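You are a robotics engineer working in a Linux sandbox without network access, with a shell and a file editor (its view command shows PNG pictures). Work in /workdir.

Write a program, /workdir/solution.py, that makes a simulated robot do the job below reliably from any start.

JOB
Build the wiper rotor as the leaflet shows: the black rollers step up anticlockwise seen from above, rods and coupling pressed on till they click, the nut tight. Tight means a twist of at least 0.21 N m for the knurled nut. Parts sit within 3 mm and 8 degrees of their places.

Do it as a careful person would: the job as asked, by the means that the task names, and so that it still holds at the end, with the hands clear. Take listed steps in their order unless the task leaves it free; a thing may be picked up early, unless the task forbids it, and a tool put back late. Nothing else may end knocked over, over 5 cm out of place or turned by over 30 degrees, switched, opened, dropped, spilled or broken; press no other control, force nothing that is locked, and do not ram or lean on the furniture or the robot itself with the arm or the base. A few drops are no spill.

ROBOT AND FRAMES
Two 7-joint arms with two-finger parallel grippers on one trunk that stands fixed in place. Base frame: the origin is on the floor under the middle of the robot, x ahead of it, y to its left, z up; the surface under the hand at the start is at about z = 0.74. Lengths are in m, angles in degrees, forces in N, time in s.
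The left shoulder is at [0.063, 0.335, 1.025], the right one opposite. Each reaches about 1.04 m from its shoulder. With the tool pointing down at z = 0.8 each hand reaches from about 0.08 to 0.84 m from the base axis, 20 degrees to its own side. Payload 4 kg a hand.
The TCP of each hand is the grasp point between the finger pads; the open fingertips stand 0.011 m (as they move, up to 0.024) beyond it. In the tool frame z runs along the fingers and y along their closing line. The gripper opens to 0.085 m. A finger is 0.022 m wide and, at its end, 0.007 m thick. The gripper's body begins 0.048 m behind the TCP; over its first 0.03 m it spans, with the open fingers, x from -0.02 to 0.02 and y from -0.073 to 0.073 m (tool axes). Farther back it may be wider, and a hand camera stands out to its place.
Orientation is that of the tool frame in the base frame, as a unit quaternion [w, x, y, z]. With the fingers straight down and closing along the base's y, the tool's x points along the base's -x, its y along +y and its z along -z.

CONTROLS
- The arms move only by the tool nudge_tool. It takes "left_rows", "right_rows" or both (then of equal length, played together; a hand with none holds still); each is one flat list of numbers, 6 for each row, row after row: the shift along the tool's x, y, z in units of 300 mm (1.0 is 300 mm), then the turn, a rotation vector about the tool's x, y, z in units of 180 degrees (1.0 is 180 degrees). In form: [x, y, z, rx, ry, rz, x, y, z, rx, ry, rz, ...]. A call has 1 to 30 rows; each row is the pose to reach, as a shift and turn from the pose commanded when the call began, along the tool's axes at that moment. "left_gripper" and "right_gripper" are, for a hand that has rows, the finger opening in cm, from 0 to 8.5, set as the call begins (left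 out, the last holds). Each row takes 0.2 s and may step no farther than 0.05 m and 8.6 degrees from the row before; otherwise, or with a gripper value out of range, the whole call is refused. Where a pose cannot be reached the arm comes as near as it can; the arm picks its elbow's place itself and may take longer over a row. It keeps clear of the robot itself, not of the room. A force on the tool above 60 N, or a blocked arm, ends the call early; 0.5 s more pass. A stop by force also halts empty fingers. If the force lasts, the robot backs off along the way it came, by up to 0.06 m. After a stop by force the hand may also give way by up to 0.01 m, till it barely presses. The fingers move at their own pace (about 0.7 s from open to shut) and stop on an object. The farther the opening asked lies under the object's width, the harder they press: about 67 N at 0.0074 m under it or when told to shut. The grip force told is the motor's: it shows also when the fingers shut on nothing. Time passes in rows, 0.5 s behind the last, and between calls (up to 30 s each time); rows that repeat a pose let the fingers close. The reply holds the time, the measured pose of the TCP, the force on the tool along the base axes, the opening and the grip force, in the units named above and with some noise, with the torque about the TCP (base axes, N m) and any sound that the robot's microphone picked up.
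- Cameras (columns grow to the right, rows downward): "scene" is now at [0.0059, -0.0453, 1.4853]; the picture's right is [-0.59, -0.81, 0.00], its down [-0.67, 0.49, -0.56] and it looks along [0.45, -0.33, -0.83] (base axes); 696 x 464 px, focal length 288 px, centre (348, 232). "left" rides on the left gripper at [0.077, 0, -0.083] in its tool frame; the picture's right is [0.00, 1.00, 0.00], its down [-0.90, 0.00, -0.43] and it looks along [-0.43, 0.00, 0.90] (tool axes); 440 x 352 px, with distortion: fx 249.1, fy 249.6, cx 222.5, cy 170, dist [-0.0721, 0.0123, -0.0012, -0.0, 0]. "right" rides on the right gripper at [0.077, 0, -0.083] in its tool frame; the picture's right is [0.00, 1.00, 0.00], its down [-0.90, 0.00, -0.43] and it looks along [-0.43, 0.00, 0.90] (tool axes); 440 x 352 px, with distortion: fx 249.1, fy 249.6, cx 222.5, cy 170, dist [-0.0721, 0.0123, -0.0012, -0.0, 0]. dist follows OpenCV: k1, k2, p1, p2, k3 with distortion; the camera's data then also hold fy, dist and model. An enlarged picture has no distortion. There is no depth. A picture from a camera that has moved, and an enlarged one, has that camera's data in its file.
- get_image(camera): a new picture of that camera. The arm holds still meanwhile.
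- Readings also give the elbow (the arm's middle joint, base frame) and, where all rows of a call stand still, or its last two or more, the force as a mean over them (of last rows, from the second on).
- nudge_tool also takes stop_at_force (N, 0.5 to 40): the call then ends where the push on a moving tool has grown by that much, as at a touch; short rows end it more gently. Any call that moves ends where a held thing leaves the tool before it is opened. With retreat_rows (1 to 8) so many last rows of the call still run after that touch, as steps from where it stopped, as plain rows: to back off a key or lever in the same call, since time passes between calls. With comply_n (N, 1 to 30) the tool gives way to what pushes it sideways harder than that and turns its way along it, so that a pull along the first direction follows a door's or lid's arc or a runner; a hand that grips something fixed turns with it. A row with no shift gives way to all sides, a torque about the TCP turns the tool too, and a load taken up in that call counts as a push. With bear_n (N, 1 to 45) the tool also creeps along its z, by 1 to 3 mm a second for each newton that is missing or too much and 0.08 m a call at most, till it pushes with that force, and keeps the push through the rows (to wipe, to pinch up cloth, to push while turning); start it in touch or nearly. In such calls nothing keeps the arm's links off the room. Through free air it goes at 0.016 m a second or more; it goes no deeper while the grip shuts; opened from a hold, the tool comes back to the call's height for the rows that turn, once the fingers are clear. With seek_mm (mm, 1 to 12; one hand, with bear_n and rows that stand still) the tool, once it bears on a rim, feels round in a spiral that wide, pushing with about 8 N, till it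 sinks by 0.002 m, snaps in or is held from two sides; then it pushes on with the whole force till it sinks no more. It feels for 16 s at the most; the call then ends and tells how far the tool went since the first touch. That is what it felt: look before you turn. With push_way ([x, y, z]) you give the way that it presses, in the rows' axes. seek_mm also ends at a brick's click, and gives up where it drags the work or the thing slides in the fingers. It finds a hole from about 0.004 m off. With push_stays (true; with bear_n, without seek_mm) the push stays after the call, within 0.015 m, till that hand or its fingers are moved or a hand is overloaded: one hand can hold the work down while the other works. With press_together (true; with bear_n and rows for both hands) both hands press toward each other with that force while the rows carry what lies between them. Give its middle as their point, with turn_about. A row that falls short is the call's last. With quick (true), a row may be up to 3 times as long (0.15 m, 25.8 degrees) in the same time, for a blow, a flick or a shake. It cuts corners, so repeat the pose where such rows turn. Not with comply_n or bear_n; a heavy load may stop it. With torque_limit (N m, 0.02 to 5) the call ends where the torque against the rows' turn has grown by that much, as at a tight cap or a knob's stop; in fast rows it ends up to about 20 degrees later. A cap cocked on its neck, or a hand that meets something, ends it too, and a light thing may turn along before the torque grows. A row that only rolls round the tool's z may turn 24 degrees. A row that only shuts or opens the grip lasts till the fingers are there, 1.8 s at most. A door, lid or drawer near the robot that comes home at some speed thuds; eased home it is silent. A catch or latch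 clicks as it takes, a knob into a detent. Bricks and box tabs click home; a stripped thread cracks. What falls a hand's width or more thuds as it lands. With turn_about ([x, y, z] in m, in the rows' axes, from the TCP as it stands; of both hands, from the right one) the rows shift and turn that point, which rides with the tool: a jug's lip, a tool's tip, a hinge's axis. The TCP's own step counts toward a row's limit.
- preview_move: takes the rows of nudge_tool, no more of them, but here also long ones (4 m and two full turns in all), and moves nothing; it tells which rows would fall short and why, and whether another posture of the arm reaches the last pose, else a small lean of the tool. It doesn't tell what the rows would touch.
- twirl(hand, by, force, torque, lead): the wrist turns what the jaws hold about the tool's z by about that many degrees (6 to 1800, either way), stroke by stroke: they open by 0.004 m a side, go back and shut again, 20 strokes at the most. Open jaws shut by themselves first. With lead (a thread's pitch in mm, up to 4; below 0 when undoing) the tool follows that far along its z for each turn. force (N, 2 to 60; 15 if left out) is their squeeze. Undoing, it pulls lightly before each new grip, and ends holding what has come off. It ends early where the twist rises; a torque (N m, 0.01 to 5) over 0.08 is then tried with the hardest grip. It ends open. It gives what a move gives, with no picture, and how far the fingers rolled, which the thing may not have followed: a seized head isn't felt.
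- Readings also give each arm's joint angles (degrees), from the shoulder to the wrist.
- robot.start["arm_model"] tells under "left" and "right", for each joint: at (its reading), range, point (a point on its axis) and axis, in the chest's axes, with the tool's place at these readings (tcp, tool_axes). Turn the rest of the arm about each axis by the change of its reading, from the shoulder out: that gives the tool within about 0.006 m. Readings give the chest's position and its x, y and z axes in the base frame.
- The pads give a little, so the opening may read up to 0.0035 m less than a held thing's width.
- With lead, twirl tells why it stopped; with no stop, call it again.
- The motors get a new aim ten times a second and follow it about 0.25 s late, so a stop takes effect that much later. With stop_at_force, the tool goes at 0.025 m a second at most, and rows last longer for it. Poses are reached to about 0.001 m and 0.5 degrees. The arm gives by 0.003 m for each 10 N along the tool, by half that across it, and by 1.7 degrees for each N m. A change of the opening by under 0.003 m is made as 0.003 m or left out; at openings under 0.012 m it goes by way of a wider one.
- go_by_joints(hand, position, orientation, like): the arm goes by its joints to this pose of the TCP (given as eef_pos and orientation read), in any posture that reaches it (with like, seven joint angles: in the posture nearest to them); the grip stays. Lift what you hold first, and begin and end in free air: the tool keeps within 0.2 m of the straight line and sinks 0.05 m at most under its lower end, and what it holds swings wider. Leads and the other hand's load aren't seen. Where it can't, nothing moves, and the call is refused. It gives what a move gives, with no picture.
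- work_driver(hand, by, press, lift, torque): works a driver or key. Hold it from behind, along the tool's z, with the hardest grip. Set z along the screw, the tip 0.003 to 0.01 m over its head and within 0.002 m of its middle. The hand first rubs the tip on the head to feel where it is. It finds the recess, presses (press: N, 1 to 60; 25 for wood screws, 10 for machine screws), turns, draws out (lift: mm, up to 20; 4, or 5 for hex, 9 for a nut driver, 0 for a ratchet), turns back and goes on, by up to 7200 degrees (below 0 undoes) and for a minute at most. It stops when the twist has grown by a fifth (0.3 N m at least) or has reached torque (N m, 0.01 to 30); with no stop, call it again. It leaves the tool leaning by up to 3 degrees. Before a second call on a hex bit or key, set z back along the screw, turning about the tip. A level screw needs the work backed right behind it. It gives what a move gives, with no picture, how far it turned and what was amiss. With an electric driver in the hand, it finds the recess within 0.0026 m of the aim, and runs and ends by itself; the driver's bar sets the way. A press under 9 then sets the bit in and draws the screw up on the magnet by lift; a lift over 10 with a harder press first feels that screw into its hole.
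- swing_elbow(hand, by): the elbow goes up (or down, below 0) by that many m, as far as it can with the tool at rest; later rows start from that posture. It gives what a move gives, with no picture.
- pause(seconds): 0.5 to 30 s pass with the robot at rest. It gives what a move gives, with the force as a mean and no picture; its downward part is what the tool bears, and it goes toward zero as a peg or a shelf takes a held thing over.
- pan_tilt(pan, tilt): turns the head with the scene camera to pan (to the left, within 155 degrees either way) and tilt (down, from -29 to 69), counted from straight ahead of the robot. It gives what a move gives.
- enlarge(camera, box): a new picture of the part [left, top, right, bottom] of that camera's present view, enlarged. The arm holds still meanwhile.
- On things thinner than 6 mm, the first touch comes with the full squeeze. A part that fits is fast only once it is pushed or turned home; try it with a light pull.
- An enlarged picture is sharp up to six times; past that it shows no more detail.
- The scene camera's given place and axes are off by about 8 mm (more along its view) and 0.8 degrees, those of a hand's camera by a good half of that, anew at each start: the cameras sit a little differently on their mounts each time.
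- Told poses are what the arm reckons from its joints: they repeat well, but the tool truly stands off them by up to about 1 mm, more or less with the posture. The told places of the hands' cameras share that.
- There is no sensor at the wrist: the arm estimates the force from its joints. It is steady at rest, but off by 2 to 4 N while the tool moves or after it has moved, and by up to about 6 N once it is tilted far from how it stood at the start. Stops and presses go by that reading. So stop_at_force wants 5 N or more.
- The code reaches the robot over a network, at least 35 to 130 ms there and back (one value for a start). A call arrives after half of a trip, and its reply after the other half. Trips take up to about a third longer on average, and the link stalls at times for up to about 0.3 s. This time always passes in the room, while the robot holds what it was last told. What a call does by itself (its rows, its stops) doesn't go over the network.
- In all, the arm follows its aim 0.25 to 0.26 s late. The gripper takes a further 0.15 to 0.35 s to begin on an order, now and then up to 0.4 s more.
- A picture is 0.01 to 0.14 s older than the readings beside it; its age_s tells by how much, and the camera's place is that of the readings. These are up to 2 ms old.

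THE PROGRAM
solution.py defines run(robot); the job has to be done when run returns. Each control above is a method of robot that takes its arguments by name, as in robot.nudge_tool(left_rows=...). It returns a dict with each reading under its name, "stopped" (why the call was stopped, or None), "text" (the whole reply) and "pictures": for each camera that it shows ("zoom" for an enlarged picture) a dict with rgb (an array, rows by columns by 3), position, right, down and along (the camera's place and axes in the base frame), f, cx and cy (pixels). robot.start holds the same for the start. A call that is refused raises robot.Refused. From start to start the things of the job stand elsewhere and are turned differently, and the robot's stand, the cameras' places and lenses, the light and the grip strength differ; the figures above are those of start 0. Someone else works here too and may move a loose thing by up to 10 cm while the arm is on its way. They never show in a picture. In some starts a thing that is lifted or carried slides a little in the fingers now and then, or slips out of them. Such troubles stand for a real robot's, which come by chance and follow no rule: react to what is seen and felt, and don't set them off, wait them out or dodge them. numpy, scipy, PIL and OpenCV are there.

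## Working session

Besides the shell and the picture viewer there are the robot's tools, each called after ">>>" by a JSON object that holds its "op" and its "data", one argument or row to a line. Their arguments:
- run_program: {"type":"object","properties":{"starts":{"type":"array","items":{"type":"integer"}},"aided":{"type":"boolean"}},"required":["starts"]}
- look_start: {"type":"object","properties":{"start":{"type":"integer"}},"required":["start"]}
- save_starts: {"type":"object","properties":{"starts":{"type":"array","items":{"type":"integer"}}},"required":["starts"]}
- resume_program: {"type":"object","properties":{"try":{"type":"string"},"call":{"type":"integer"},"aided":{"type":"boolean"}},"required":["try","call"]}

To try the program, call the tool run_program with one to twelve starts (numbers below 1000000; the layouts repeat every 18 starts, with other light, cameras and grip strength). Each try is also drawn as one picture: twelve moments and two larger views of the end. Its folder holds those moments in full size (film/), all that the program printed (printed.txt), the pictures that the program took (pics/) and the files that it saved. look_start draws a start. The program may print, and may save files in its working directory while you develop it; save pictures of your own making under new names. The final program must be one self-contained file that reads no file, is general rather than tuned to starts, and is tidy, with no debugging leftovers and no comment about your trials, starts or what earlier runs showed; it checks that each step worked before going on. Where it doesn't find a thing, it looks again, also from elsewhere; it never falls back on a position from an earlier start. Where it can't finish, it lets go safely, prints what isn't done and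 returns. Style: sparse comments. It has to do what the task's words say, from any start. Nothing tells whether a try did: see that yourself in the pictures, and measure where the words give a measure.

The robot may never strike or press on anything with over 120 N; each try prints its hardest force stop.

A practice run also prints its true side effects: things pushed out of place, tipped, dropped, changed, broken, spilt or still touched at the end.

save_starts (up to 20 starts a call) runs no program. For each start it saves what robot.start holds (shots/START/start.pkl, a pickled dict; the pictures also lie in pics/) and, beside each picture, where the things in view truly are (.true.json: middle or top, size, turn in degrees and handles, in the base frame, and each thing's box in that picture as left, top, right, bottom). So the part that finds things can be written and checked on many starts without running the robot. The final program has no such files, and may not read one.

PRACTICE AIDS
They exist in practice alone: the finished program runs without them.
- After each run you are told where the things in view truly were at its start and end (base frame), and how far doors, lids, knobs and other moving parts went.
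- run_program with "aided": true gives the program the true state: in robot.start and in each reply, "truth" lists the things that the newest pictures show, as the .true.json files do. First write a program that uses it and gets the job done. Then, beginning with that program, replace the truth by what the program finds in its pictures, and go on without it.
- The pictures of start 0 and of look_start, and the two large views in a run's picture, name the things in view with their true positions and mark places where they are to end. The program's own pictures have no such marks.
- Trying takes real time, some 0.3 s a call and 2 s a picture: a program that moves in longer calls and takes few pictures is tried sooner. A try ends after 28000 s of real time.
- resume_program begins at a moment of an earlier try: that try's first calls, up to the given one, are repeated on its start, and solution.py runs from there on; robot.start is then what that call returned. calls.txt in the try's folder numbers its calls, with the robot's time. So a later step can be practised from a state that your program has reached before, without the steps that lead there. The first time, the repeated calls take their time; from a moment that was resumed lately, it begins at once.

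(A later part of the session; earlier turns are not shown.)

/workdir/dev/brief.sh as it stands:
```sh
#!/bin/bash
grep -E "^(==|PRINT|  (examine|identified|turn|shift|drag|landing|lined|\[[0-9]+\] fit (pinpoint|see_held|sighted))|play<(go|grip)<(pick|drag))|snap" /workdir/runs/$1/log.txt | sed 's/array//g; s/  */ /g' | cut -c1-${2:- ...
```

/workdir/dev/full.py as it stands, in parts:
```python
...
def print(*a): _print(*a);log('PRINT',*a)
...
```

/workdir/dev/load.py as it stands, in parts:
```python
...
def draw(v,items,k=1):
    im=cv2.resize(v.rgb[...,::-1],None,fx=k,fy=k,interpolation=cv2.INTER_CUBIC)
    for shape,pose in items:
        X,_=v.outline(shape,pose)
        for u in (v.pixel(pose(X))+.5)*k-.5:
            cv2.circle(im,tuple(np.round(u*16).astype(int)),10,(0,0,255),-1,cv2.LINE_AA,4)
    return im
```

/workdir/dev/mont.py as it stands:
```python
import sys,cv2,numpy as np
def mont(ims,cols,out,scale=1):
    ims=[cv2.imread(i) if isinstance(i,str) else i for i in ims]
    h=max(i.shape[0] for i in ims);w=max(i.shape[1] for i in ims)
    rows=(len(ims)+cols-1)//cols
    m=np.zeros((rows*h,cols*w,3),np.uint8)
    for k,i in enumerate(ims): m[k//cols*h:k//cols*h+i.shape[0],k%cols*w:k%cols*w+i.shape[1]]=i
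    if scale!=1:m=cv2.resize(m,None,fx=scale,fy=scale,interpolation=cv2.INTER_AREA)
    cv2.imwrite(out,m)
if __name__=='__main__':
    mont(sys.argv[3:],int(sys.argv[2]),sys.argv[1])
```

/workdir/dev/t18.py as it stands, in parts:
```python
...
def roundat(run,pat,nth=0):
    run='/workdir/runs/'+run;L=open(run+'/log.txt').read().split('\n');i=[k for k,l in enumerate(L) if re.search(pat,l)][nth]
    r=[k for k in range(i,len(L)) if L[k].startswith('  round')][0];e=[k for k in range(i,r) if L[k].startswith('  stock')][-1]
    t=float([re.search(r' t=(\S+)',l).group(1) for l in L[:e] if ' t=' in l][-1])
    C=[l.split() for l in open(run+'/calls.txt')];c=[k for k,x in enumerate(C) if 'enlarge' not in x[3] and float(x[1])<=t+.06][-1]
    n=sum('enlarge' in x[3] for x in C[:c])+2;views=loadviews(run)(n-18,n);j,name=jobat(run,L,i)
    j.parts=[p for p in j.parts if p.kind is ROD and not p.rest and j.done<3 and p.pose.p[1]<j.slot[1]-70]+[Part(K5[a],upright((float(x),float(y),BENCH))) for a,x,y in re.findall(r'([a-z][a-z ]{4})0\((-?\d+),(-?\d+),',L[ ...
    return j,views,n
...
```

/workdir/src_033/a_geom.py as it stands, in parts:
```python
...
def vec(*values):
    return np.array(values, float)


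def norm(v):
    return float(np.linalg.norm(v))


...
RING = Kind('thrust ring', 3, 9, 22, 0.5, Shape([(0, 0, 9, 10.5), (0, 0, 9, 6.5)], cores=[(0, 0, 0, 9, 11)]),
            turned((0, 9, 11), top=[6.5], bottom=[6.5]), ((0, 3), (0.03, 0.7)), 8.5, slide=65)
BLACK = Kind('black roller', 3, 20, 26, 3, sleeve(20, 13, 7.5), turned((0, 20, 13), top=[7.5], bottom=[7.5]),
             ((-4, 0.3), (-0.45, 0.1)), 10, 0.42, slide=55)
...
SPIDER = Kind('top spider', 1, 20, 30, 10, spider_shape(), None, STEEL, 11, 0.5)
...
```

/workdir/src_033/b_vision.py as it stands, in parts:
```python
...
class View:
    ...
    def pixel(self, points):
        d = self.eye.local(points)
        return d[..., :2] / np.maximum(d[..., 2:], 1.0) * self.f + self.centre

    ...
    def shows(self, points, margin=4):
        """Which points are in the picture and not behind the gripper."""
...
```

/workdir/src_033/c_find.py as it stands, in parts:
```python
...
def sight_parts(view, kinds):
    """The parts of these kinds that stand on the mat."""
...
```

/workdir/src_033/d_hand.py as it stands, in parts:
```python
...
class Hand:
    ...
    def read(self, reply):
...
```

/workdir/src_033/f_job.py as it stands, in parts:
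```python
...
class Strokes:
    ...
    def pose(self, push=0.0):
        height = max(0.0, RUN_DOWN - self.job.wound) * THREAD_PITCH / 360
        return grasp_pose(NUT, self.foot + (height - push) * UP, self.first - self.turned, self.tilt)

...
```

```bash
cd /workdir && for s in 102 104; do grep -E "fit measure_rotor|PRINT|^==" runs/034_start$s/log.txt | head -32 | cut -c1-130; done; dev/brief.sh 034_start109 | sed -n '/top spider/,$p' | head -40
```

```text
== calibrating the camera cpu 4
  [0] fit measure_rotor [ 551.8 -143.6  741.2] y -0.1 d [-0.5  0.3  1.2] [-0.  -0.   0.5] sup 0.50
  [1] fit measure_rotor [ 551.8 -143.6  741.2] y -0.1 d [-0.5  0.3  1.2] [-0.  -0.   0.5] sup 0.50
PRINT calibrating the camera the rotor is not where it was
  [2] fit measure_rotor [ 550.1 -144.   738. ] y -1.3 d [-0.   1.2 -2. ] [ 0.   0.  -0.2] sup 0.55
  [3] fit measure_rotor [ 544.3 -138.8  732.8] y -1.0 d [-5.   2.2 -7.2] [0.  0.  0.1] sup 0.87
  [4] fit measure_rotor [ 547.9 -141.7  735.7] y -1.3 d [ 0.2  1.  -4.3] [-0.  -0.  -0.2] sup 0.63
  [5] fit measure_rotor [ 545.3 -146.5  733.5] y -1.0 d [-2.3 -3.  -6.5] [-0.  0.  0.] sup 0.96
  [6] fit measure_rotor [ 546.1 -144.2  735.6] y -1.0 d [-0.   0.9 -4.4] [-0. -0.  0.] sup 0.60
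PRINT calibrating the camera the pictures of the rotor do not agree
  [7] fit measure_rotor [ 549.9 -142.1  731.7] y -1.0 d [-0.2  0.6 -3.9] [0. 0. 0.] sup 0.95
  [8] fit measure_rotor [ 544.1 -138.9  732.7] y -1.0 d [-2.   1.2 -2.9] [0.  0.  0.1] sup 0.89
  [9] fit measure_rotor [ 547.9 -140.4  730.5] y -0.9 d [ 0.2 -0.2 -5.1] [0.  0.  0.1] sup 0.99
  [10] fit measure_rotor [ 545.2 -146.6  733.6] y -1.0 d [-0.1 -0.8 -2. ] [-0.  0.  0.] sup 0.96
  [11] fit measure_rotor [ 546.4 -143.6  731.1] y -0.9 d [ 0.4 -0.2 -4.5] [-0.   0.   0.2] sup 0.97
== guide rod A cpu 16
  [13] fit measure_rotor [ 548.1 -142.3  741.4] y -0.4 d [0.3 0.2 0.1] [ 0.  -0.  -0.2] sup 0.90
  [19] fit measure_rotor [ 548.  -142.4  741.5] y -0.4 d [-0.1 -0.1  0.1] [ 0. -0.  0.] sup 0.90
== guide rod B cpu 17
  [22] fit measure_rotor [ 548.3 -142.7  741.3] y 0.3 d [ 0.3 -0.3 -0.2] [-0.   0.   0.6] sup 0.85
== guide rod C cpu 18
  [27] fit measure_rotor [ 548.6 -142.4  741.1] y 0.5 d [ 0.3  0.2 -0.1] [-0.  -0.   0.2] sup 0.76
== thrust ring on rod A cpu 19
  [31] fit measure_rotor [ 547.9 -143.2  741.8] y 1.2 d [ 0.1 -0.   0.7] [0.  0.  0.6] sup 0.79
== thrust ring on rod B cpu 21
PRINT thrust ring on rod B the move was cut short
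  [39] fit measure_rotor [ 549.3 -142.9  740.9] y 1.3 d [-0.1  0.1  0.9] [-0.  -0.   0.1] sup 0.79
== thrust ring on rod C cpu 67
  [43] fit measure_rotor [ 547.1 -142.4  741.9] y 1.7 d [-0.5  0.6  1. ] [ 0.  -0.   0.4] sup 0.84
== black roller in layer 1 of rod A cpu 69
PRINT black roller in layer 1 of rod A the move was cut short
  [51] fit measure_rotor [ 549.5 -143.5  741.2] y 1.1 d [ 0.3 -0.4  1.2] [ 0.  -0.  -0.3] sup 0.74
== calibrating the camera cpu 3
  [0] fit measure_rotor [400.5 -57.1 735.8] y 55.8 d [ 0.4  0.5 -4.2] [ 0.  -0.   0.1] sup 0.60
  [1] fit measure_rotor [400.1 -58.  738.3] y 56.3 d [ 0.1  0.9 -1.7] [ 0.  -0.   0.6] sup 0.65
  [2] fit measure_rotor [401.4 -58.7 736.3] y 55.7 d [ 0.9 -0.1 -3.7] [0. 0. 0.] sup 0.61
  [3] fit measure_rotor [403.2 -56.3 737.9] y 55.9 d [-1.2  0.1 -2.1] [-0.   0.   0.2] sup 0.63
  [4] fit measure_rotor [403.4 -57.6 734.6] y 55.8 d [ 0.8 -0.8 -5.4] [ 0.  -0.   0.1] sup 0.61
PRINT calibrating the camera the pictures of the rotor do not agree
  [5] fit measure_rotor [400.9 -56.2 733.5] y 55.3 d [ 0.4  0.4 -1. ] [ 0.  -0.  -0.5] sup 0.60
  [6] fit measure_rotor [397.6 -57.  733.1] y 56.4 d [-0.7  0.7 -1.4] [ 0.  -0.   0.7] sup 0.56
  [7] fit measure_rotor [401.9 -57.5 732.4] y 55.0 d [ 0.8  0.4 -2.2] [ 0.   0.  -0.8] sup 0.68
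  [8] fit measure_rotor [402.4 -58.7 733.9] y 56.2 d [-0.4 -0.  -0.7] [-0.   0.   0.4] sup 0.66
  [9] fit measure_rotor [403.4 -57.6 733.6] y 56.1 d [-0.1 -0.  -1. ] [0.  0.  0.4] sup 0.60
== guide rod A cpu 11
  [11] fit measure_rotor [401.3 -55.5 740. ] y 53.7 d [ 0.3 -0.  -0. ] [ 0. -0.  0.] sup 0.95
== guide rod B cpu 12
  [15] fit measure_rotor [400.8 -55.2 740.1] y 53.8 d [ 0.4 -0.   0.2] [-0.   0.   0.1] sup 0.92
== guide rod C cpu 13
  [19] fit measure_rotor [401.1 -55.4 739.6] y 53.7 d [ 0.  -0.4 -0.5] [-0. -0. -0.] sup 0.93
== thrust ring on rod A cpu 13
  [23] fit measure_rotor [401.5 -55.5 740. ] y 53.7 d [-0.3  0.3  0.4] [ 0. -0. -0.] sup 0.90
== thrust ring on rod B cpu 16
PRINT thrust ring on rod B the move was cut short
  [34] fit measure_rotor [401.4 -55.  739.9] y 53.7 d [-0.2 -0.4 -0.1] [ 0. -0. -0.] sup 0.91
== thrust ring on rod C cpu 59
PRINT thrust ring on rod C no thrust ring is to be had
PRINT thrust ring on rod C no thrust ring is to be had
PRINT LOST thrust ring on rod C
== black roller in layer 1 of rod A cpu 244
PRINT black roller in layer 1 of rod A the move was cut short
  [66] fit measure_rotor [402.8 -53.3 739.7] y 55.5 d [-0.5  0.3 -0.3] [ 0.  -0.  -0.2] sup 0.93
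== white roller in layer 1 of rod B cpu 281
PRINT white roller in layer 1 of rod B the white roller is not where it was
 shift top spider (([ 611. , -149.4, 773.8]), ([ 0., 0., -100.]), ([ 40.7, -91.4, 0. ]), 9.0)
 [87] fit pinpoint [ 608.8 -148. 740.1] y 78.5 d [0.7 0.3 0.1] [0. 0. 1.6] sup 0.25
 examine black roller 90 [523.4 197.2 753. ] 0.89 views 361 364 -> None
 examine black roller 90 [324.4 71.3 753. ] 0.82 views 364 367 -> None
 examine black roller 90 [ 326. -289.9 752.9] 0.81 views 367 370 -> None
 examine black roller 90 [ 326.5 -359.1 753. ] 0.79 views 370 373 -> None
 examine black roller 90 [ 326.5 -127.9 753. ] 0.78 views 373 376 -> None
 examine black roller 0 [ 751.9 -160.3 758. ] 0.29 views 376 379 -> None
 examine black roller 0 [ 707.9 -184.3 758. ] 0.28 views 379 382 -> None
 examine black roller 0 [ 710.5 -146.9 758. ] 0.25 views 382 385 -> None
PRINT black roller in layer 3 of rod C the top spider is not where it was
 examine black roller 90 [516.2 200.4 753. ] 1.00 views 403 406 -> None
 examine black roller 90 [324.5 71. 753. ] 0.87 views 406 409 -> None
 examine black roller 90 [ 325.9 -125.3 753. ] 0.82 views 409 412 -> None
 examine black roller 90 [ 326. -291. 753.] 0.81 views 412 415 -> None
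 examine black roller 90 [ 326.3 -361.7 753. ] 0.79 views 415 418 -> None
 examine black roller 0 [ 750.7 -158.6 758. ] 0.29 views 418 421 -> None
 identified 0.78 askew False
 examine black roller 0 [ 706.7 -184.6 758. ] 0.28 views 421 424 -> (0, ([ 697. , -165.3, 750.5]), -179, 0)
 shift black roller None
 shift top spider (([ 611.4, -149. , 773.8]), ([ 0., 0., -100.]), ([ 40.7, -91.4, 0. ]), 9.0)
 [91] fit pinpoint [ 608.5 -148.4 740.2] y 78.4 d [0.5 0.8 0.2] [0. 0. 1.1] sup 0.23
 examine black roller 90 [522.7 192.4 753.2] 1.00 views 443 446 -> None
 examine black roller 90 [ 326.5 -125.5 752.9] 0.92 views 446 449 -> None
 examine black roller 90 [324.8 71.3 753. ] 0.87 views 449 452 -> None
 examine black roller 90 [ 326.1 -290.9 753. ] 0.81 views 452 455 -> None
 examine black roller 90 [ 326.1 -360.7 753. ] 0.79 views 455 458 -> None
 examine black roller 0 [ 752.3 -160.8 758. ] 0.29 views 458 461 -> None
 examine black roller 0 [ 708.3 -186.8 758. ] 0.28 views 461 464 -> None
 examine black roller 0 [ 705.5 -143.2 758. ] 0.27 views 464 467 -> None
PRINT black roller in layer 3 of rod C the top spider is not where it was
 examine black roller 90 [522.3 190.3 753.1] 1.00 views 485 488 -> None
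 examine black roller 90 [324.7 71.3 753. ] 0.88 views 488 491 -> None
 examine black roller 90 [ 326.7 -360.7 753. ] 0.79 views 491 494 -> None
 examine black roller 90 [ 326.1 -294.2 752.9] 0.70 views 494 497 -> None
 examine black roller 0 [ 750.3 -158.5 758. ] 0.29 views 497 500 -> None
 examine black roller 0 [ 706.3 -184.5 758. ] 0.28 views 500 503 -> None
 examine black roller 0 [ 698.4 -140.1 758. ] 0.26 views 503 506 -> None
 examine black roller 0 [ 771.6 -205.3 758. ] 0.25 views 506 509 -> None
PRINT black roller in layer 3 of rod C no black roller is to be had
```

```bash
cd /workdir && grep -nE "^(==|PRINT|DROP|  stock|  round|  \[[0-9]+\] fit pinpoint)" runs/034_start109/log.txt | sed 's/trim \[[^]]*\]//' | cut -c1-260 | awk 'NR<75'
```

```text
22:== calibrating the camera cpu 4
39:  stock True  guide(774,-234,1.0) guide(775,-294,1.0) guide(775,-354,1.0) top s(491,-330,1.0) distr(430,-477,1.0) thrus(554,-175,1.0) thrus(353,-19,1.0) white(404,-131,1.0) thrus(371,111,1.0) coupl(389,-226,1.0) white(463,-75,1.0) white(521,-33,1.0) white(5
40:== guide rod A cpu 13
44:  [5] fit pinpoint [ 773.5 -234.8  740.2] y -0.0 d [-0.1 -0.2  0.2] [-0. -0. -0.] sup 0.94
69:== guide rod B cpu 14
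74:  [9] fit pinpoint [ 773.4 -294.4  740.1] y -0.0 d [0.2 0.2 0.1] [-0. -0. -0.] sup 0.92
95:== guide rod C cpu 15
99:  [13] fit pinpoint [ 772.6 -351.8  740. ] y 0.0 d [ 0.4  0.6 -0. ] [ 0. -0.  0.] sup 0.71
126:== thrust ring on rod A cpu 17
133:  [18] fit pinpoint [ 554.1 -174.5  741. ] y -0.0 d [1.3 0.4 1. ] [-0.  0. -0.] sup 0.97
143:DROP thrust ring [ 555.6 -172.9  947. ] rel rotor [ -2.8 179.6 206.9]
144:PRINT thrust ring on rod A the move was cut short
151:  stock False  top s(491,-330,1.0) distr(431,-476,1.0) thrus(353,-19,1.0) coupl(389,-227,1.0) thrus(371,111,1.0) white(405,-131,1.0) white(523,-112,1.0) white(522,-34,1.0) white(464,-75,1.0) knurl(503,-461,1.0) white(522,22,1.0) white(611,-64,1.0) black(47
158:  stock False  distr(429,-476,1.0) top s(491,-330,1.0) knurl(502,-460,1.0) thrus(353,-19,1.0) white(523,23,1.0) coupl(389,-227,1.0) thrus(371,111,1.0) white(405,-131,1.0) white(523,-112,1.0) white(462,-75,1.0) white(520,-33,1.0) white(611,-64,1.0) black(65
200:  round distr0(429,-476,1.0) top s0(491,-330,1.0) knurl0(502,-460,1.0) thrus0(353,-19,1.0) white0(523,23,1.0) coupl0(389,-227,1.0) thrus0(371,111,1.0) white0(405,-131,1.0) white0(523,-112,1.0) white0(462,-75,1.0) white0(520,-33,1.0) white0(611,-64,1.0) bla
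206:  [19] fit pinpoint [353.3 -18.3 741.2] y -0.0 d [1.  1.2 1.2] [-0.  0. -0.] sup 1.00
229:== thrust ring on rod B cpu 153
234:  [23] fit pinpoint [372.3 112.5 741. ] y -0.0 d [0.7 0.3 1. ] [-0.  0. -0.] sup 1.00
256:== thrust ring on rod C cpu 155
261:  stock False  top s(491,-329,1.0) distr(430,-476,1.0) coupl(389,-226,1.0) white(521,-34,1.0) knurl(503,-461,1.0) white(405,-130,1.0) white(463,-76,1.0) white(523,-112,1.0) white(521,22,1.0) white(612,-64,1.0) black(472,-125,1.0) black(653,73,1.0) top s(61
268:  stock False  distr(430,-475,1.0) top s(490,-329,1.0) knurl(501,-461,1.0) white(523,22,1.0) coupl(389,-226,1.0) white(404,-131,1.0) white(522,-111,1.0) white(463,-75,1.0) white(521,-34,1.0) white(610,-65,1.0) black(653,73,1.0) black(472,-127,1.0) top s(61
281:  round distr0(430,-475,1.0) top s0(490,-329,1.0) knurl0(501,-461,1.0) white0(523,22,1.0) coupl0(389,-226,1.0) white0(404,-131,1.0) white0(522,-111,1.0) white0(463,-75,1.0) white0(521,-34,1.0) white0(610,-65,1.0) black0(653,73,1.0) black0(472,-127,1.0) top
282:PRINT thrust ring on rod C no thrust ring is to be had
286:  stock False  distr(431,-477,1.0) top s(491,-329,1.0) coupl(389,-227,1.0) white(405,-131,1.0) white(521,-33,1.0) white(463,-75,1.0) knurl(502,-462,1.0) white(611,-64,1.0) white(522,-111,1.0) white(521,22,1.0) black(472,-126,1.0) black(653,73,1.0) top s(61
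293:  stock False  distr(430,-474,1.0) top s(491,-329,1.0) knurl(501,-461,1.0) coupl(389,-227,1.0) white(523,22,1.0) white(405,-131,1.0) white(521,-33,1.0) white(463,-75,1.0) white(522,-113,1.0) white(611,-64,1.0) black(653,73,1.0) black(472,-127,1.0) top s(61
346:  round distr0(430,-474,1.0) top s0(491,-329,1.0) knurl0(501,-461,1.0) coupl0(389,-227,1.0) white0(523,22,1.0) white0(405,-131,1.0) white0(521,-33,1.0) white0(463,-75,1.0) white0(522,-113,1.0) white0(611,-64,1.0) black0(653,73,1.0) black0(472,-127,1.0) top
347:PRINT thrust ring on rod C no thrust ring is to be had
348:PRINT LOST thrust ring on rod C
349:== black roller in layer 1 of rod A cpu 377
355:  [27] fit pinpoint [654.7  73.3 740.6] y -0.0 d [ 0.1 -0.6  0.6] [ 0.  0. -0.] sup 1.00
367:DROP black roller [656.5  63.8 888.3] rel rotor [211.1  35.2 148.3]
368:PRINT black roller in layer 1 of rod A the move was cut short
375:  stock False  top s(491,-330,1.0) distr(430,-477,1.0) coupl(389,-226,1.0) knurl(503,-461,1.0) white(523,-111,1.0) white(405,-131,1.0) white(521,-33,1.0) white(463,-75,1.0) white(611,-64,1.0) white(521,22,1.0) black(472,-125,1.0) black(573,0,0.9) top s(610
382:  stock False  distr(430,-475,1.0) top s(491,-330,1.0) knurl(502,-459,1.0) white(404,-131,1.0) coupl(389,-226,1.0) white(522,-34,1.0) white(523,23,1.0) white(523,-111,1.0) white(465,-75,1.0) white(610,-64,1.0) black(573,0,1.0) black(472,-127,1.0) top s(610
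418:  round distr0(430,-475,1.0) top s0(491,-330,1.0) knurl0(502,-459,1.0) white0(404,-131,1.0) coupl0(389,-226,1.0) white0(522,-34,1.0) white0(523,23,1.0) white0(523,-111,1.0) white0(465,-75,1.0) white0(610,-64,1.0) black0(472,-127,1.0) top s0(610,-147,0.8) b
423:  [31] fit pinpoint [574.9  -0.6 740.6] y -0.0 d [ 0.4 -0.3  0.8] [ 0.  0. -0.] sup 0.98
446:== white roller in layer 1 of rod B cpu 480
451:  [35] fit pinpoint [611.9 -64.5 741.1] y -0.0 d [0.3 0.7 1.1] [-0.  0. -0.] sup 0.96
461:DROP white roller [ 650.7 -110.3  969.4] rel rotor [ 41.3  74.2 228.4]
462:PRINT white roller in layer 1 of rod B the move was cut short
469:  stock False  distr(431,-476,1.0) top s(491,-329,1.0) coupl(389,-226,1.0) white(464,-75,1.0) knurl(503,-461,1.0) white(522,-33,1.0) white(521,21,1.0) white(405,-131,1.0) white(522,-112,1.0) black(472,-125,1.0) top s(610,-147,0.9) black(534,2,0.5)
476:  stock False  distr(430,-474,1.0) top s(491,-329,1.0) knurl(501,-460,1.0) white(522,22,1.0) coupl(388,-225,1.0) white(464,-75,1.0) white(404,-131,1.0) white(522,-35,1.0) white(523,-113,1.0) black(472,-125,1.0) top s(610,-147,0.9) black(532,-4,0.7) black(4
482:  round distr0(430,-474,1.0) top s0(491,-329,1.0) knurl0(501,-460,1.0) white0(522,22,1.0) coupl0(388,-225,1.0) white0(464,-75,1.0) white0(404,-131,1.0) white0(522,-35,1.0) white0(523,-113,1.0) black0(472,-125,1.0) top s0(610,-147,0.9) black0(471,-97,0.6) w
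486:  [39] fit pinpoint [ 524.1 -112.5  740.6] y -0.0 d [-0.5 -0.9  0.6] [ 0. -0. -0.] sup 0.88
509:== white roller in layer 1 of rod C cpu 533
544:  [46] fit pinpoint [703.   -5.2 740.6] y -40.4 d [ 0.4 -0.2  0.6] [-0.  0. -0.] sup 0.90
568:== white roller in layer 2 of rod A cpu 551
573:  [50] fit pinpoint [522.2 -33.3 741. ] y -0.0 d [0.6 1.  1. ] [-0.  0. -0.] sup 0.96
596:== black roller in layer 2 of rod B cpu 553
600:  [54] fit pinpoint [ 471.4 -126.8  740.6] y -0.0 d [0.3 0.4 0.6] [-0.  0. -0.] sup 0.99
607:PRINT black roller in layer 2 of rod B the move was cut short
614:  stock True  top s(491,-329,1.0) distr(430,-476,1.0) coupl(389,-225,1.0) knurl(502,-461,1.0) white(415,-13,1.0) white(404,-130,1.0) white(521,23,1.0) black(526,-133,0.9) top s(611,-149,0.8) black(510,-119,0.6) black(534,3,0.4)
621:  stock True  distr(430,-475,1.0) top s(491,-329,1.0) knurl(502,-459,1.0) white(417,-14,1.0) white(523,22,1.0) coupl(389,-227,1.0) white(404,-129,1.0) black(526,-133,1.0) black(513,-116,0.8) top s(611,-149,0.8) black(533,-4,0.6)
668:  round distr0(430,-475,1.0) top s0(491,-329,1.0) knurl0(502,-459,1.0) white0(523,22,1.0) coupl0(389,-227,1.0) white0(404,-129,1.0) top s0(611,-149,0.8) black90(516,-122,1.0) black0(772,-150,1.0) white0(416,-13,1.0)
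700:  [67] fit pinpoint [704.2  -6.7 740.6] y -40.2 d [0.3 0.3 0.6] [-0. -0. -0.] sup 0.98
722:== white roller in layer 2 of rod C cpu 698
728:  [71] fit pinpoint [522.4  22.9 741. ] y -0.0 d [ 0.4 -0.1  1. ] [-0.  0. -0.] sup 0.98
751:== white roller in layer 3 of rod A cpu 702
756:  [75] fit pinpoint [ 405.  -129.8  740.9] y -0.0 d [0.5 0.2 0.9] [-0.  0. -0.] sup 0.96
778:== white roller in layer 3 of rod B cpu 704
782:  [79] fit pinpoint [416.6 -13.2 741. ] y -0.0 d [0.3 0.3 1. ] [-0.  0. -0.] sup 0.99
807:== black roller in layer 3 of rod C cpu 705
815:  stock False  top s(491,-330,1.0) distr(430,-477,1.0) coupl(389,-226,1.0) knurl(502,-461,1.0) top s(611,-149,0.8)
822:  stock False  distr(430,-475,1.0) top s(491,-330,1.0) coupl(388,-225,1.0) knurl(502,-460,1.0) top s(611,-149,0.8)
855:  round distr0(430,-475,1.0) top s0(491,-330,1.0) coupl0(388,-225,1.0) knurl0(502,-460,1.0) top s0(611,-149,0.8) black0(695,-166,1.0)
862:  [87] fit pinpoint [ 608.8 -148.   740.1] y 78.5 d [0.7 0.3 0.1] [0.  0.  1.6] sup 0.25
867:  stock False  top s(491,-330,1.0) distr(429,-477,1.0) coupl(389,-225,1.0) knurl(503,-461,1.0) top s(610,-147,0.9)
874:  stock False  top s(491,-330,1.0) distr(430,-474,1.0) knurl(501,-460,1.0) coupl(388,-225,1.0) top s(610,-147,0.9)
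915:  round top s0(491,-330,1.0) distr0(430,-474,1.0) knurl0(501,-460,1.0) coupl0(388,-225,1.0) top s0(610,-147,0.9)
916:PRINT black roller in layer 3 of rod C the top spider is not where it was
920:  stock False  distr(431,-476,1.0) top s(491,-330,1.0) coupl(389,-227,1.0) knurl(503,-460,1.0) top s(611,-148,0.9)
927:  stock False  distr(431,-476,1.0) top s(491,-330,1.0) knurl(502,-459,1.0) coupl(389,-225,1.0) top s(611,-148,0.9)
964:  round distr0(431,-476,1.0) top s0(491,-330,1.0) knurl0(502,-459,1.0) coupl0(389,-225,1.0) top s0(611,-148,0.9) black0(696,-165,1.0)
971:  [91] fit pinpoint [ 608.5 -148.4  740.2] y 78.4 d [0.5 0.8 0.2] [0.  0.  1.1] sup 0.23
```

```bash
cd /workdir && sed -n '39p;151p;158p' runs/034_start109/log.txt; sed -n 159,199p runs/034_start109/log.txt | grep examine | cut -c1-130; grep TRUTH runs/034_start109/log.txt | cut -c1-60 | head -24; cat dev/load.py; cat dev/t18.py
```

```text
  stock True trim [ 0.1  3.5  0.8 -0.2  0.4 -0.4] guide(774,-234,1.0) guide(775,-294,1.0) guide(775,-354,1.0) top s(491,-330,1.0) distr(430,-477,1.0) thrus(554,-175,1.0) thrus(353,-19,1.0) white(404,-131,1.0) thrus(371,111,1.0) coupl(389,-226,1.0) white(463,-75,1.0) white(521,-33,1.0) white(523,-111,1.0) white(612,-65,1.0) knurl(502,-461,1.0) white(521,20,1.0) black(612,-147,1.0) black(472,-126,1.0) black(653,74,1.0)
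  stock False trim [ 0.1  3.5  0.8 -0.2  0.4 -0.4] top s(491,-330,1.0) distr(431,-476,1.0) thrus(353,-19,1.0) coupl(389,-227,1.0) thrus(371,111,1.0) white(405,-131,1.0) white(523,-112,1.0) white(522,-34,1.0) white(464,-75,1.0) knurl(503,-461,1.0) white(522,22,1.0) white(611,-64,1.0) black(472,-125,1.0) black(653,74,1.0) top s(610,-147,0.8)
  stock False trim [ 0.1  3.5  0.8 -0.2  0.4 -0.4] distr(429,-476,1.0) top s(491,-330,1.0) knurl(502,-460,1.0) thrus(353,-19,1.0) white(523,23,1.0) coupl(389,-227,1.0) thrus(371,111,1.0) white(405,-131,1.0) white(523,-112,1.0) white(462,-75,1.0) white(520,-33,1.0) white(611,-64,1.0) black(653,74,1.0) black(473,-127,1.0) top s(610,-147,0.8) black(470,-98,0.7) black(533,-58,0.4)
  examine thrust ring 90 [387.  221.3 751. ] 0.64 views 43 46 -> None
  examine black roller 0 [470.  -98.2 750. ] 0.66 views 46 49 -> None
  examine black roller 90 [524.  197.7 753. ] 1.00 views 49 52 -> None
  examine black roller 0 [533.8 -58.9 750. ] 0.45 views 52 55 -> None
  examine black roller 90 [324.8  70.5 753. ] 0.85 views 55 58 -> None
  examine black roller 90 [ 326.1 -360.5  753. ] 0.79 views 58 61 -> None
  examine black roller 90 [ 326.  -293.8  752.9] 0.78 views 61 64 -> None
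  examine black roller 90 [ 326.5 -125.4  753. ] 0.76 views 64 67 -> None
  examine black roller 0 [ 770.9 -205.3  758. ] 0.25 views 67 70 -> None
TRUTH ('thrust ring', 374, 112, 744) {'size': [0.022, 0.022,
TRUTH ('short roller', 473, -126, 750) {'size': [0.026, 0.02
TRUTH ('long roller', 523, -34, 758) {'size': [0.026, 0.026,
TRUTH ('long roller', 524, 23, 758) {'size': [0.026, 0.026, 
TRUTH ('thrust ring', 555, -175, 744) {'size': [0.022, 0.022
TRUTH ('long roller', 613, -64, 758) {'size': [0.026, 0.026,
TRUTH ('short roller', 613, -147, 750) {'size': [0.026, 0.02
TRUTH ('long roller', 465, -75, 758) {'size': [0.026, 0.026,
TRUTH ('thrust ring', 355, -19, 744) {'size': [0.022, 0.022,
TRUTH ('long roller', 406, -130, 758) {'size': [0.026, 0.026
TRUTH ('long roller', 525, -112, 758) {'size': [0.026, 0.026
TRUTH ('short roller', 655, 74, 750) {'size': [0.026, 0.026,
TRUTH ('top spider', 480, -328, 750) {'size': [0.098, 0.088,
TRUTH ('distributor dish', 430, -474, 747) {'size': [0.054, 
TRUTH ('thrust ring', 569, -162, 744) {'size': [0.022, 0.022
TRUTH ('thrust ring', 725, -94, 765) {'size': [0.022, 0.022,
TRUTH ('thrust ring', 700, -166, 765) {'size': [0.022, 0.022
TRUTH ('short roller', 576, -1, 750) {'size': [0.026, 0.026,
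TRUTH ('short roller', 724, -93, 779) {'size': [0.026, 0.026
TRUTH ('long roller', 535, -86, 753) {'size': [0.026, 0.026,
TRUTH ('long roller', 700, -165, 787) {'size': [0.026, 0.026
TRUTH ('long roller', 704, -5, 758) {'size': [0.026, 0.026, 
TRUTH ('long roller', 774, -150, 778) {'size': [0.026, 0.026
TRUTH ('long roller', 418, -13, 758) {'size': [0.026, 0.026,
import glob,pickle,json,sys,time
for _f in sorted(glob.glob('/workdir/src/*.py')): exec(open(_f).read())
sys.path.insert(0,'/workdir/dev')
from mont import mont
np.set_printoptions(precision=2,suppress=True,linewidth=200)
def truth(s):
    th={}
    for c in ['scene','left','right']:
        for t in json.load(open(f'/workdir/shots/{s%18}/pics/000_{c}.true.json'))['things']: th[(t['name'],tuple(t['centre']))]=t
    return list(th.values())
def draw(v,items,k=1):
    im=cv2.resize(v.rgb[...,::-1],None,fx=k,fy=k,interpolation=cv2.INTER_CUBIC)
    for shape,pose in items:
        X,_=v.outline(shape,pose)
        for u in (v.pixel(pose(X))+.5)*k-.5:
            cv2.circle(im,tuple(np.round(u*16).astype(int)),10,(0,0,255),-1,cv2.LINE_AA,4)
    return im
"""guesses for the part lost in a logged look_round: t18.py run:regex:kind:x:y ..."""
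exec(open('/workdir/dev/t16.py').read().split("if __name__")[0])
def roundat(run,pat,nth=0):
    run='/workdir/runs/'+run;L=open(run+'/log.txt').read().split('\n');i=[k for k,l in enumerate(L) if re.search(pat,l)][nth]
    r=[k for k in range(i,len(L)) if L[k].startswith('  round')][0];e=[k for k in range(i,r) if L[k].startswith('  stock')][-1]
    t=float([re.search(r' t=(\S+)',l).group(1) for l in L[:e] if ' t=' in l][-1])
    C=[l.split() for l in open(run+'/calls.txt')];c=[k for k,x in enumerate(C) if 'enlarge' not in x[3] and float(x[1])<=t+.06][-1]
    n=sum('enlarge' in x[3] for x in C[:c])+2;views=loadviews(run)(n-18,n);j,name=jobat(run,L,i)
    j.parts=[p for p in j.parts if p.kind is ROD and not p.rest and j.done<3 and p.pose.p[1]<j.slot[1]-70]+[Part(K5[a],upright((float(x),float(y),BENCH))) for a,x,y in re.findall(r'([a-z][a-z ]{4})0\((-?\d+),(-?\d+),',L[r]) if a!='guide']
    return j,views,n
if __name__=='__main__':
  for arg in sys.argv[1:]:
    run,pat,k,x,y=arg.split(':');pat,_,nth=pat.partition('#');j,views,n=roundat(run,pat,int(nth or 0));kind=K5[k];t0=time.time();tried=[]
    for g in j.guesses(kind,views,[]):
        if all(norm(g.middle-p.middle)>20 for p in tried): tried.append(g)
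    print(run,k,n,'%.0fs'%(time.time()-t0),len(tried),' '.join('%s(%d,%d %.2f)'%('*'*bool(norm(g.middle[:2]-(float(x),float(y)))<24),*g.middle[:2],g.merit) for g in tried[:12]))
```

```bash
cd /workdir && cat > /tmp/a.py <<'E'
exec(open('/workdir/dev/t18.py').read().split("if __name__=='__main__':\n  for arg")[0])
j,views,n=roundat('034_start109','^DROP',0)
ims=[]
for v in views:
    if v.shows(vec(610,-147,760)[None],30).all() and len(ims)<6:
        ps=[p for p in sight_parts(v,[RING,BLACK,SPIDER]) if norm(p.pose.p[:2]-(600,-150))<60]
        print([(p.kind.label,p.pose.p[:2],round(p.merit,2)) for p in ps])
        im=draw(v,[(p.kind.shape,p.pose) for p in ps if p.kind is SPIDER],3);u=(v.pixel(vec(610,-147,755))*3).astype(int)
        im=cv2.copyMakeBorder(im,300,300,300,300,0);ims.append(im[u[1]+300-176:u[1]+300+176,u[0]+300-220:u[0]+300+220])
while len(ims)%3: ims.append(0*ims[0])
cv2.imwrite('/tmp/m.png',np.vstack([np.hstack(ims[i:i+3]) for i in range(0,len(ims),3)]))
E
python /tmp/a.py
```

```text
[('thrust ring', array([ 568.24, -161.82]), 0.98), ('black roller', array([ 612.48, -147.29]), 0.87)]
[('thrust ring', array([ 568.62, -162.59]), 0.98), ('black roller', array([ 611.86, -148.06]), 0.84)]
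[('thrust ring', array([ 567.91, -162.8 ]), 0.99), ('black roller', array([ 611.07, -147.8 ]), 0.86)]
[('thrust ring', array([ 569.3 , -163.55]), 0.97), ('black roller', array([ 612.15, -148.45]), 0.85)]
[('thrust ring', array([ 570.54, -162.48]), 0.96), ('black roller', array([ 614.72, -148.64]), 0.83)]
[('thrust ring', array([ 567.73, -161.71]), 0.99), ('black roller', array([ 611.03, -147.18]), 0.9)]
```

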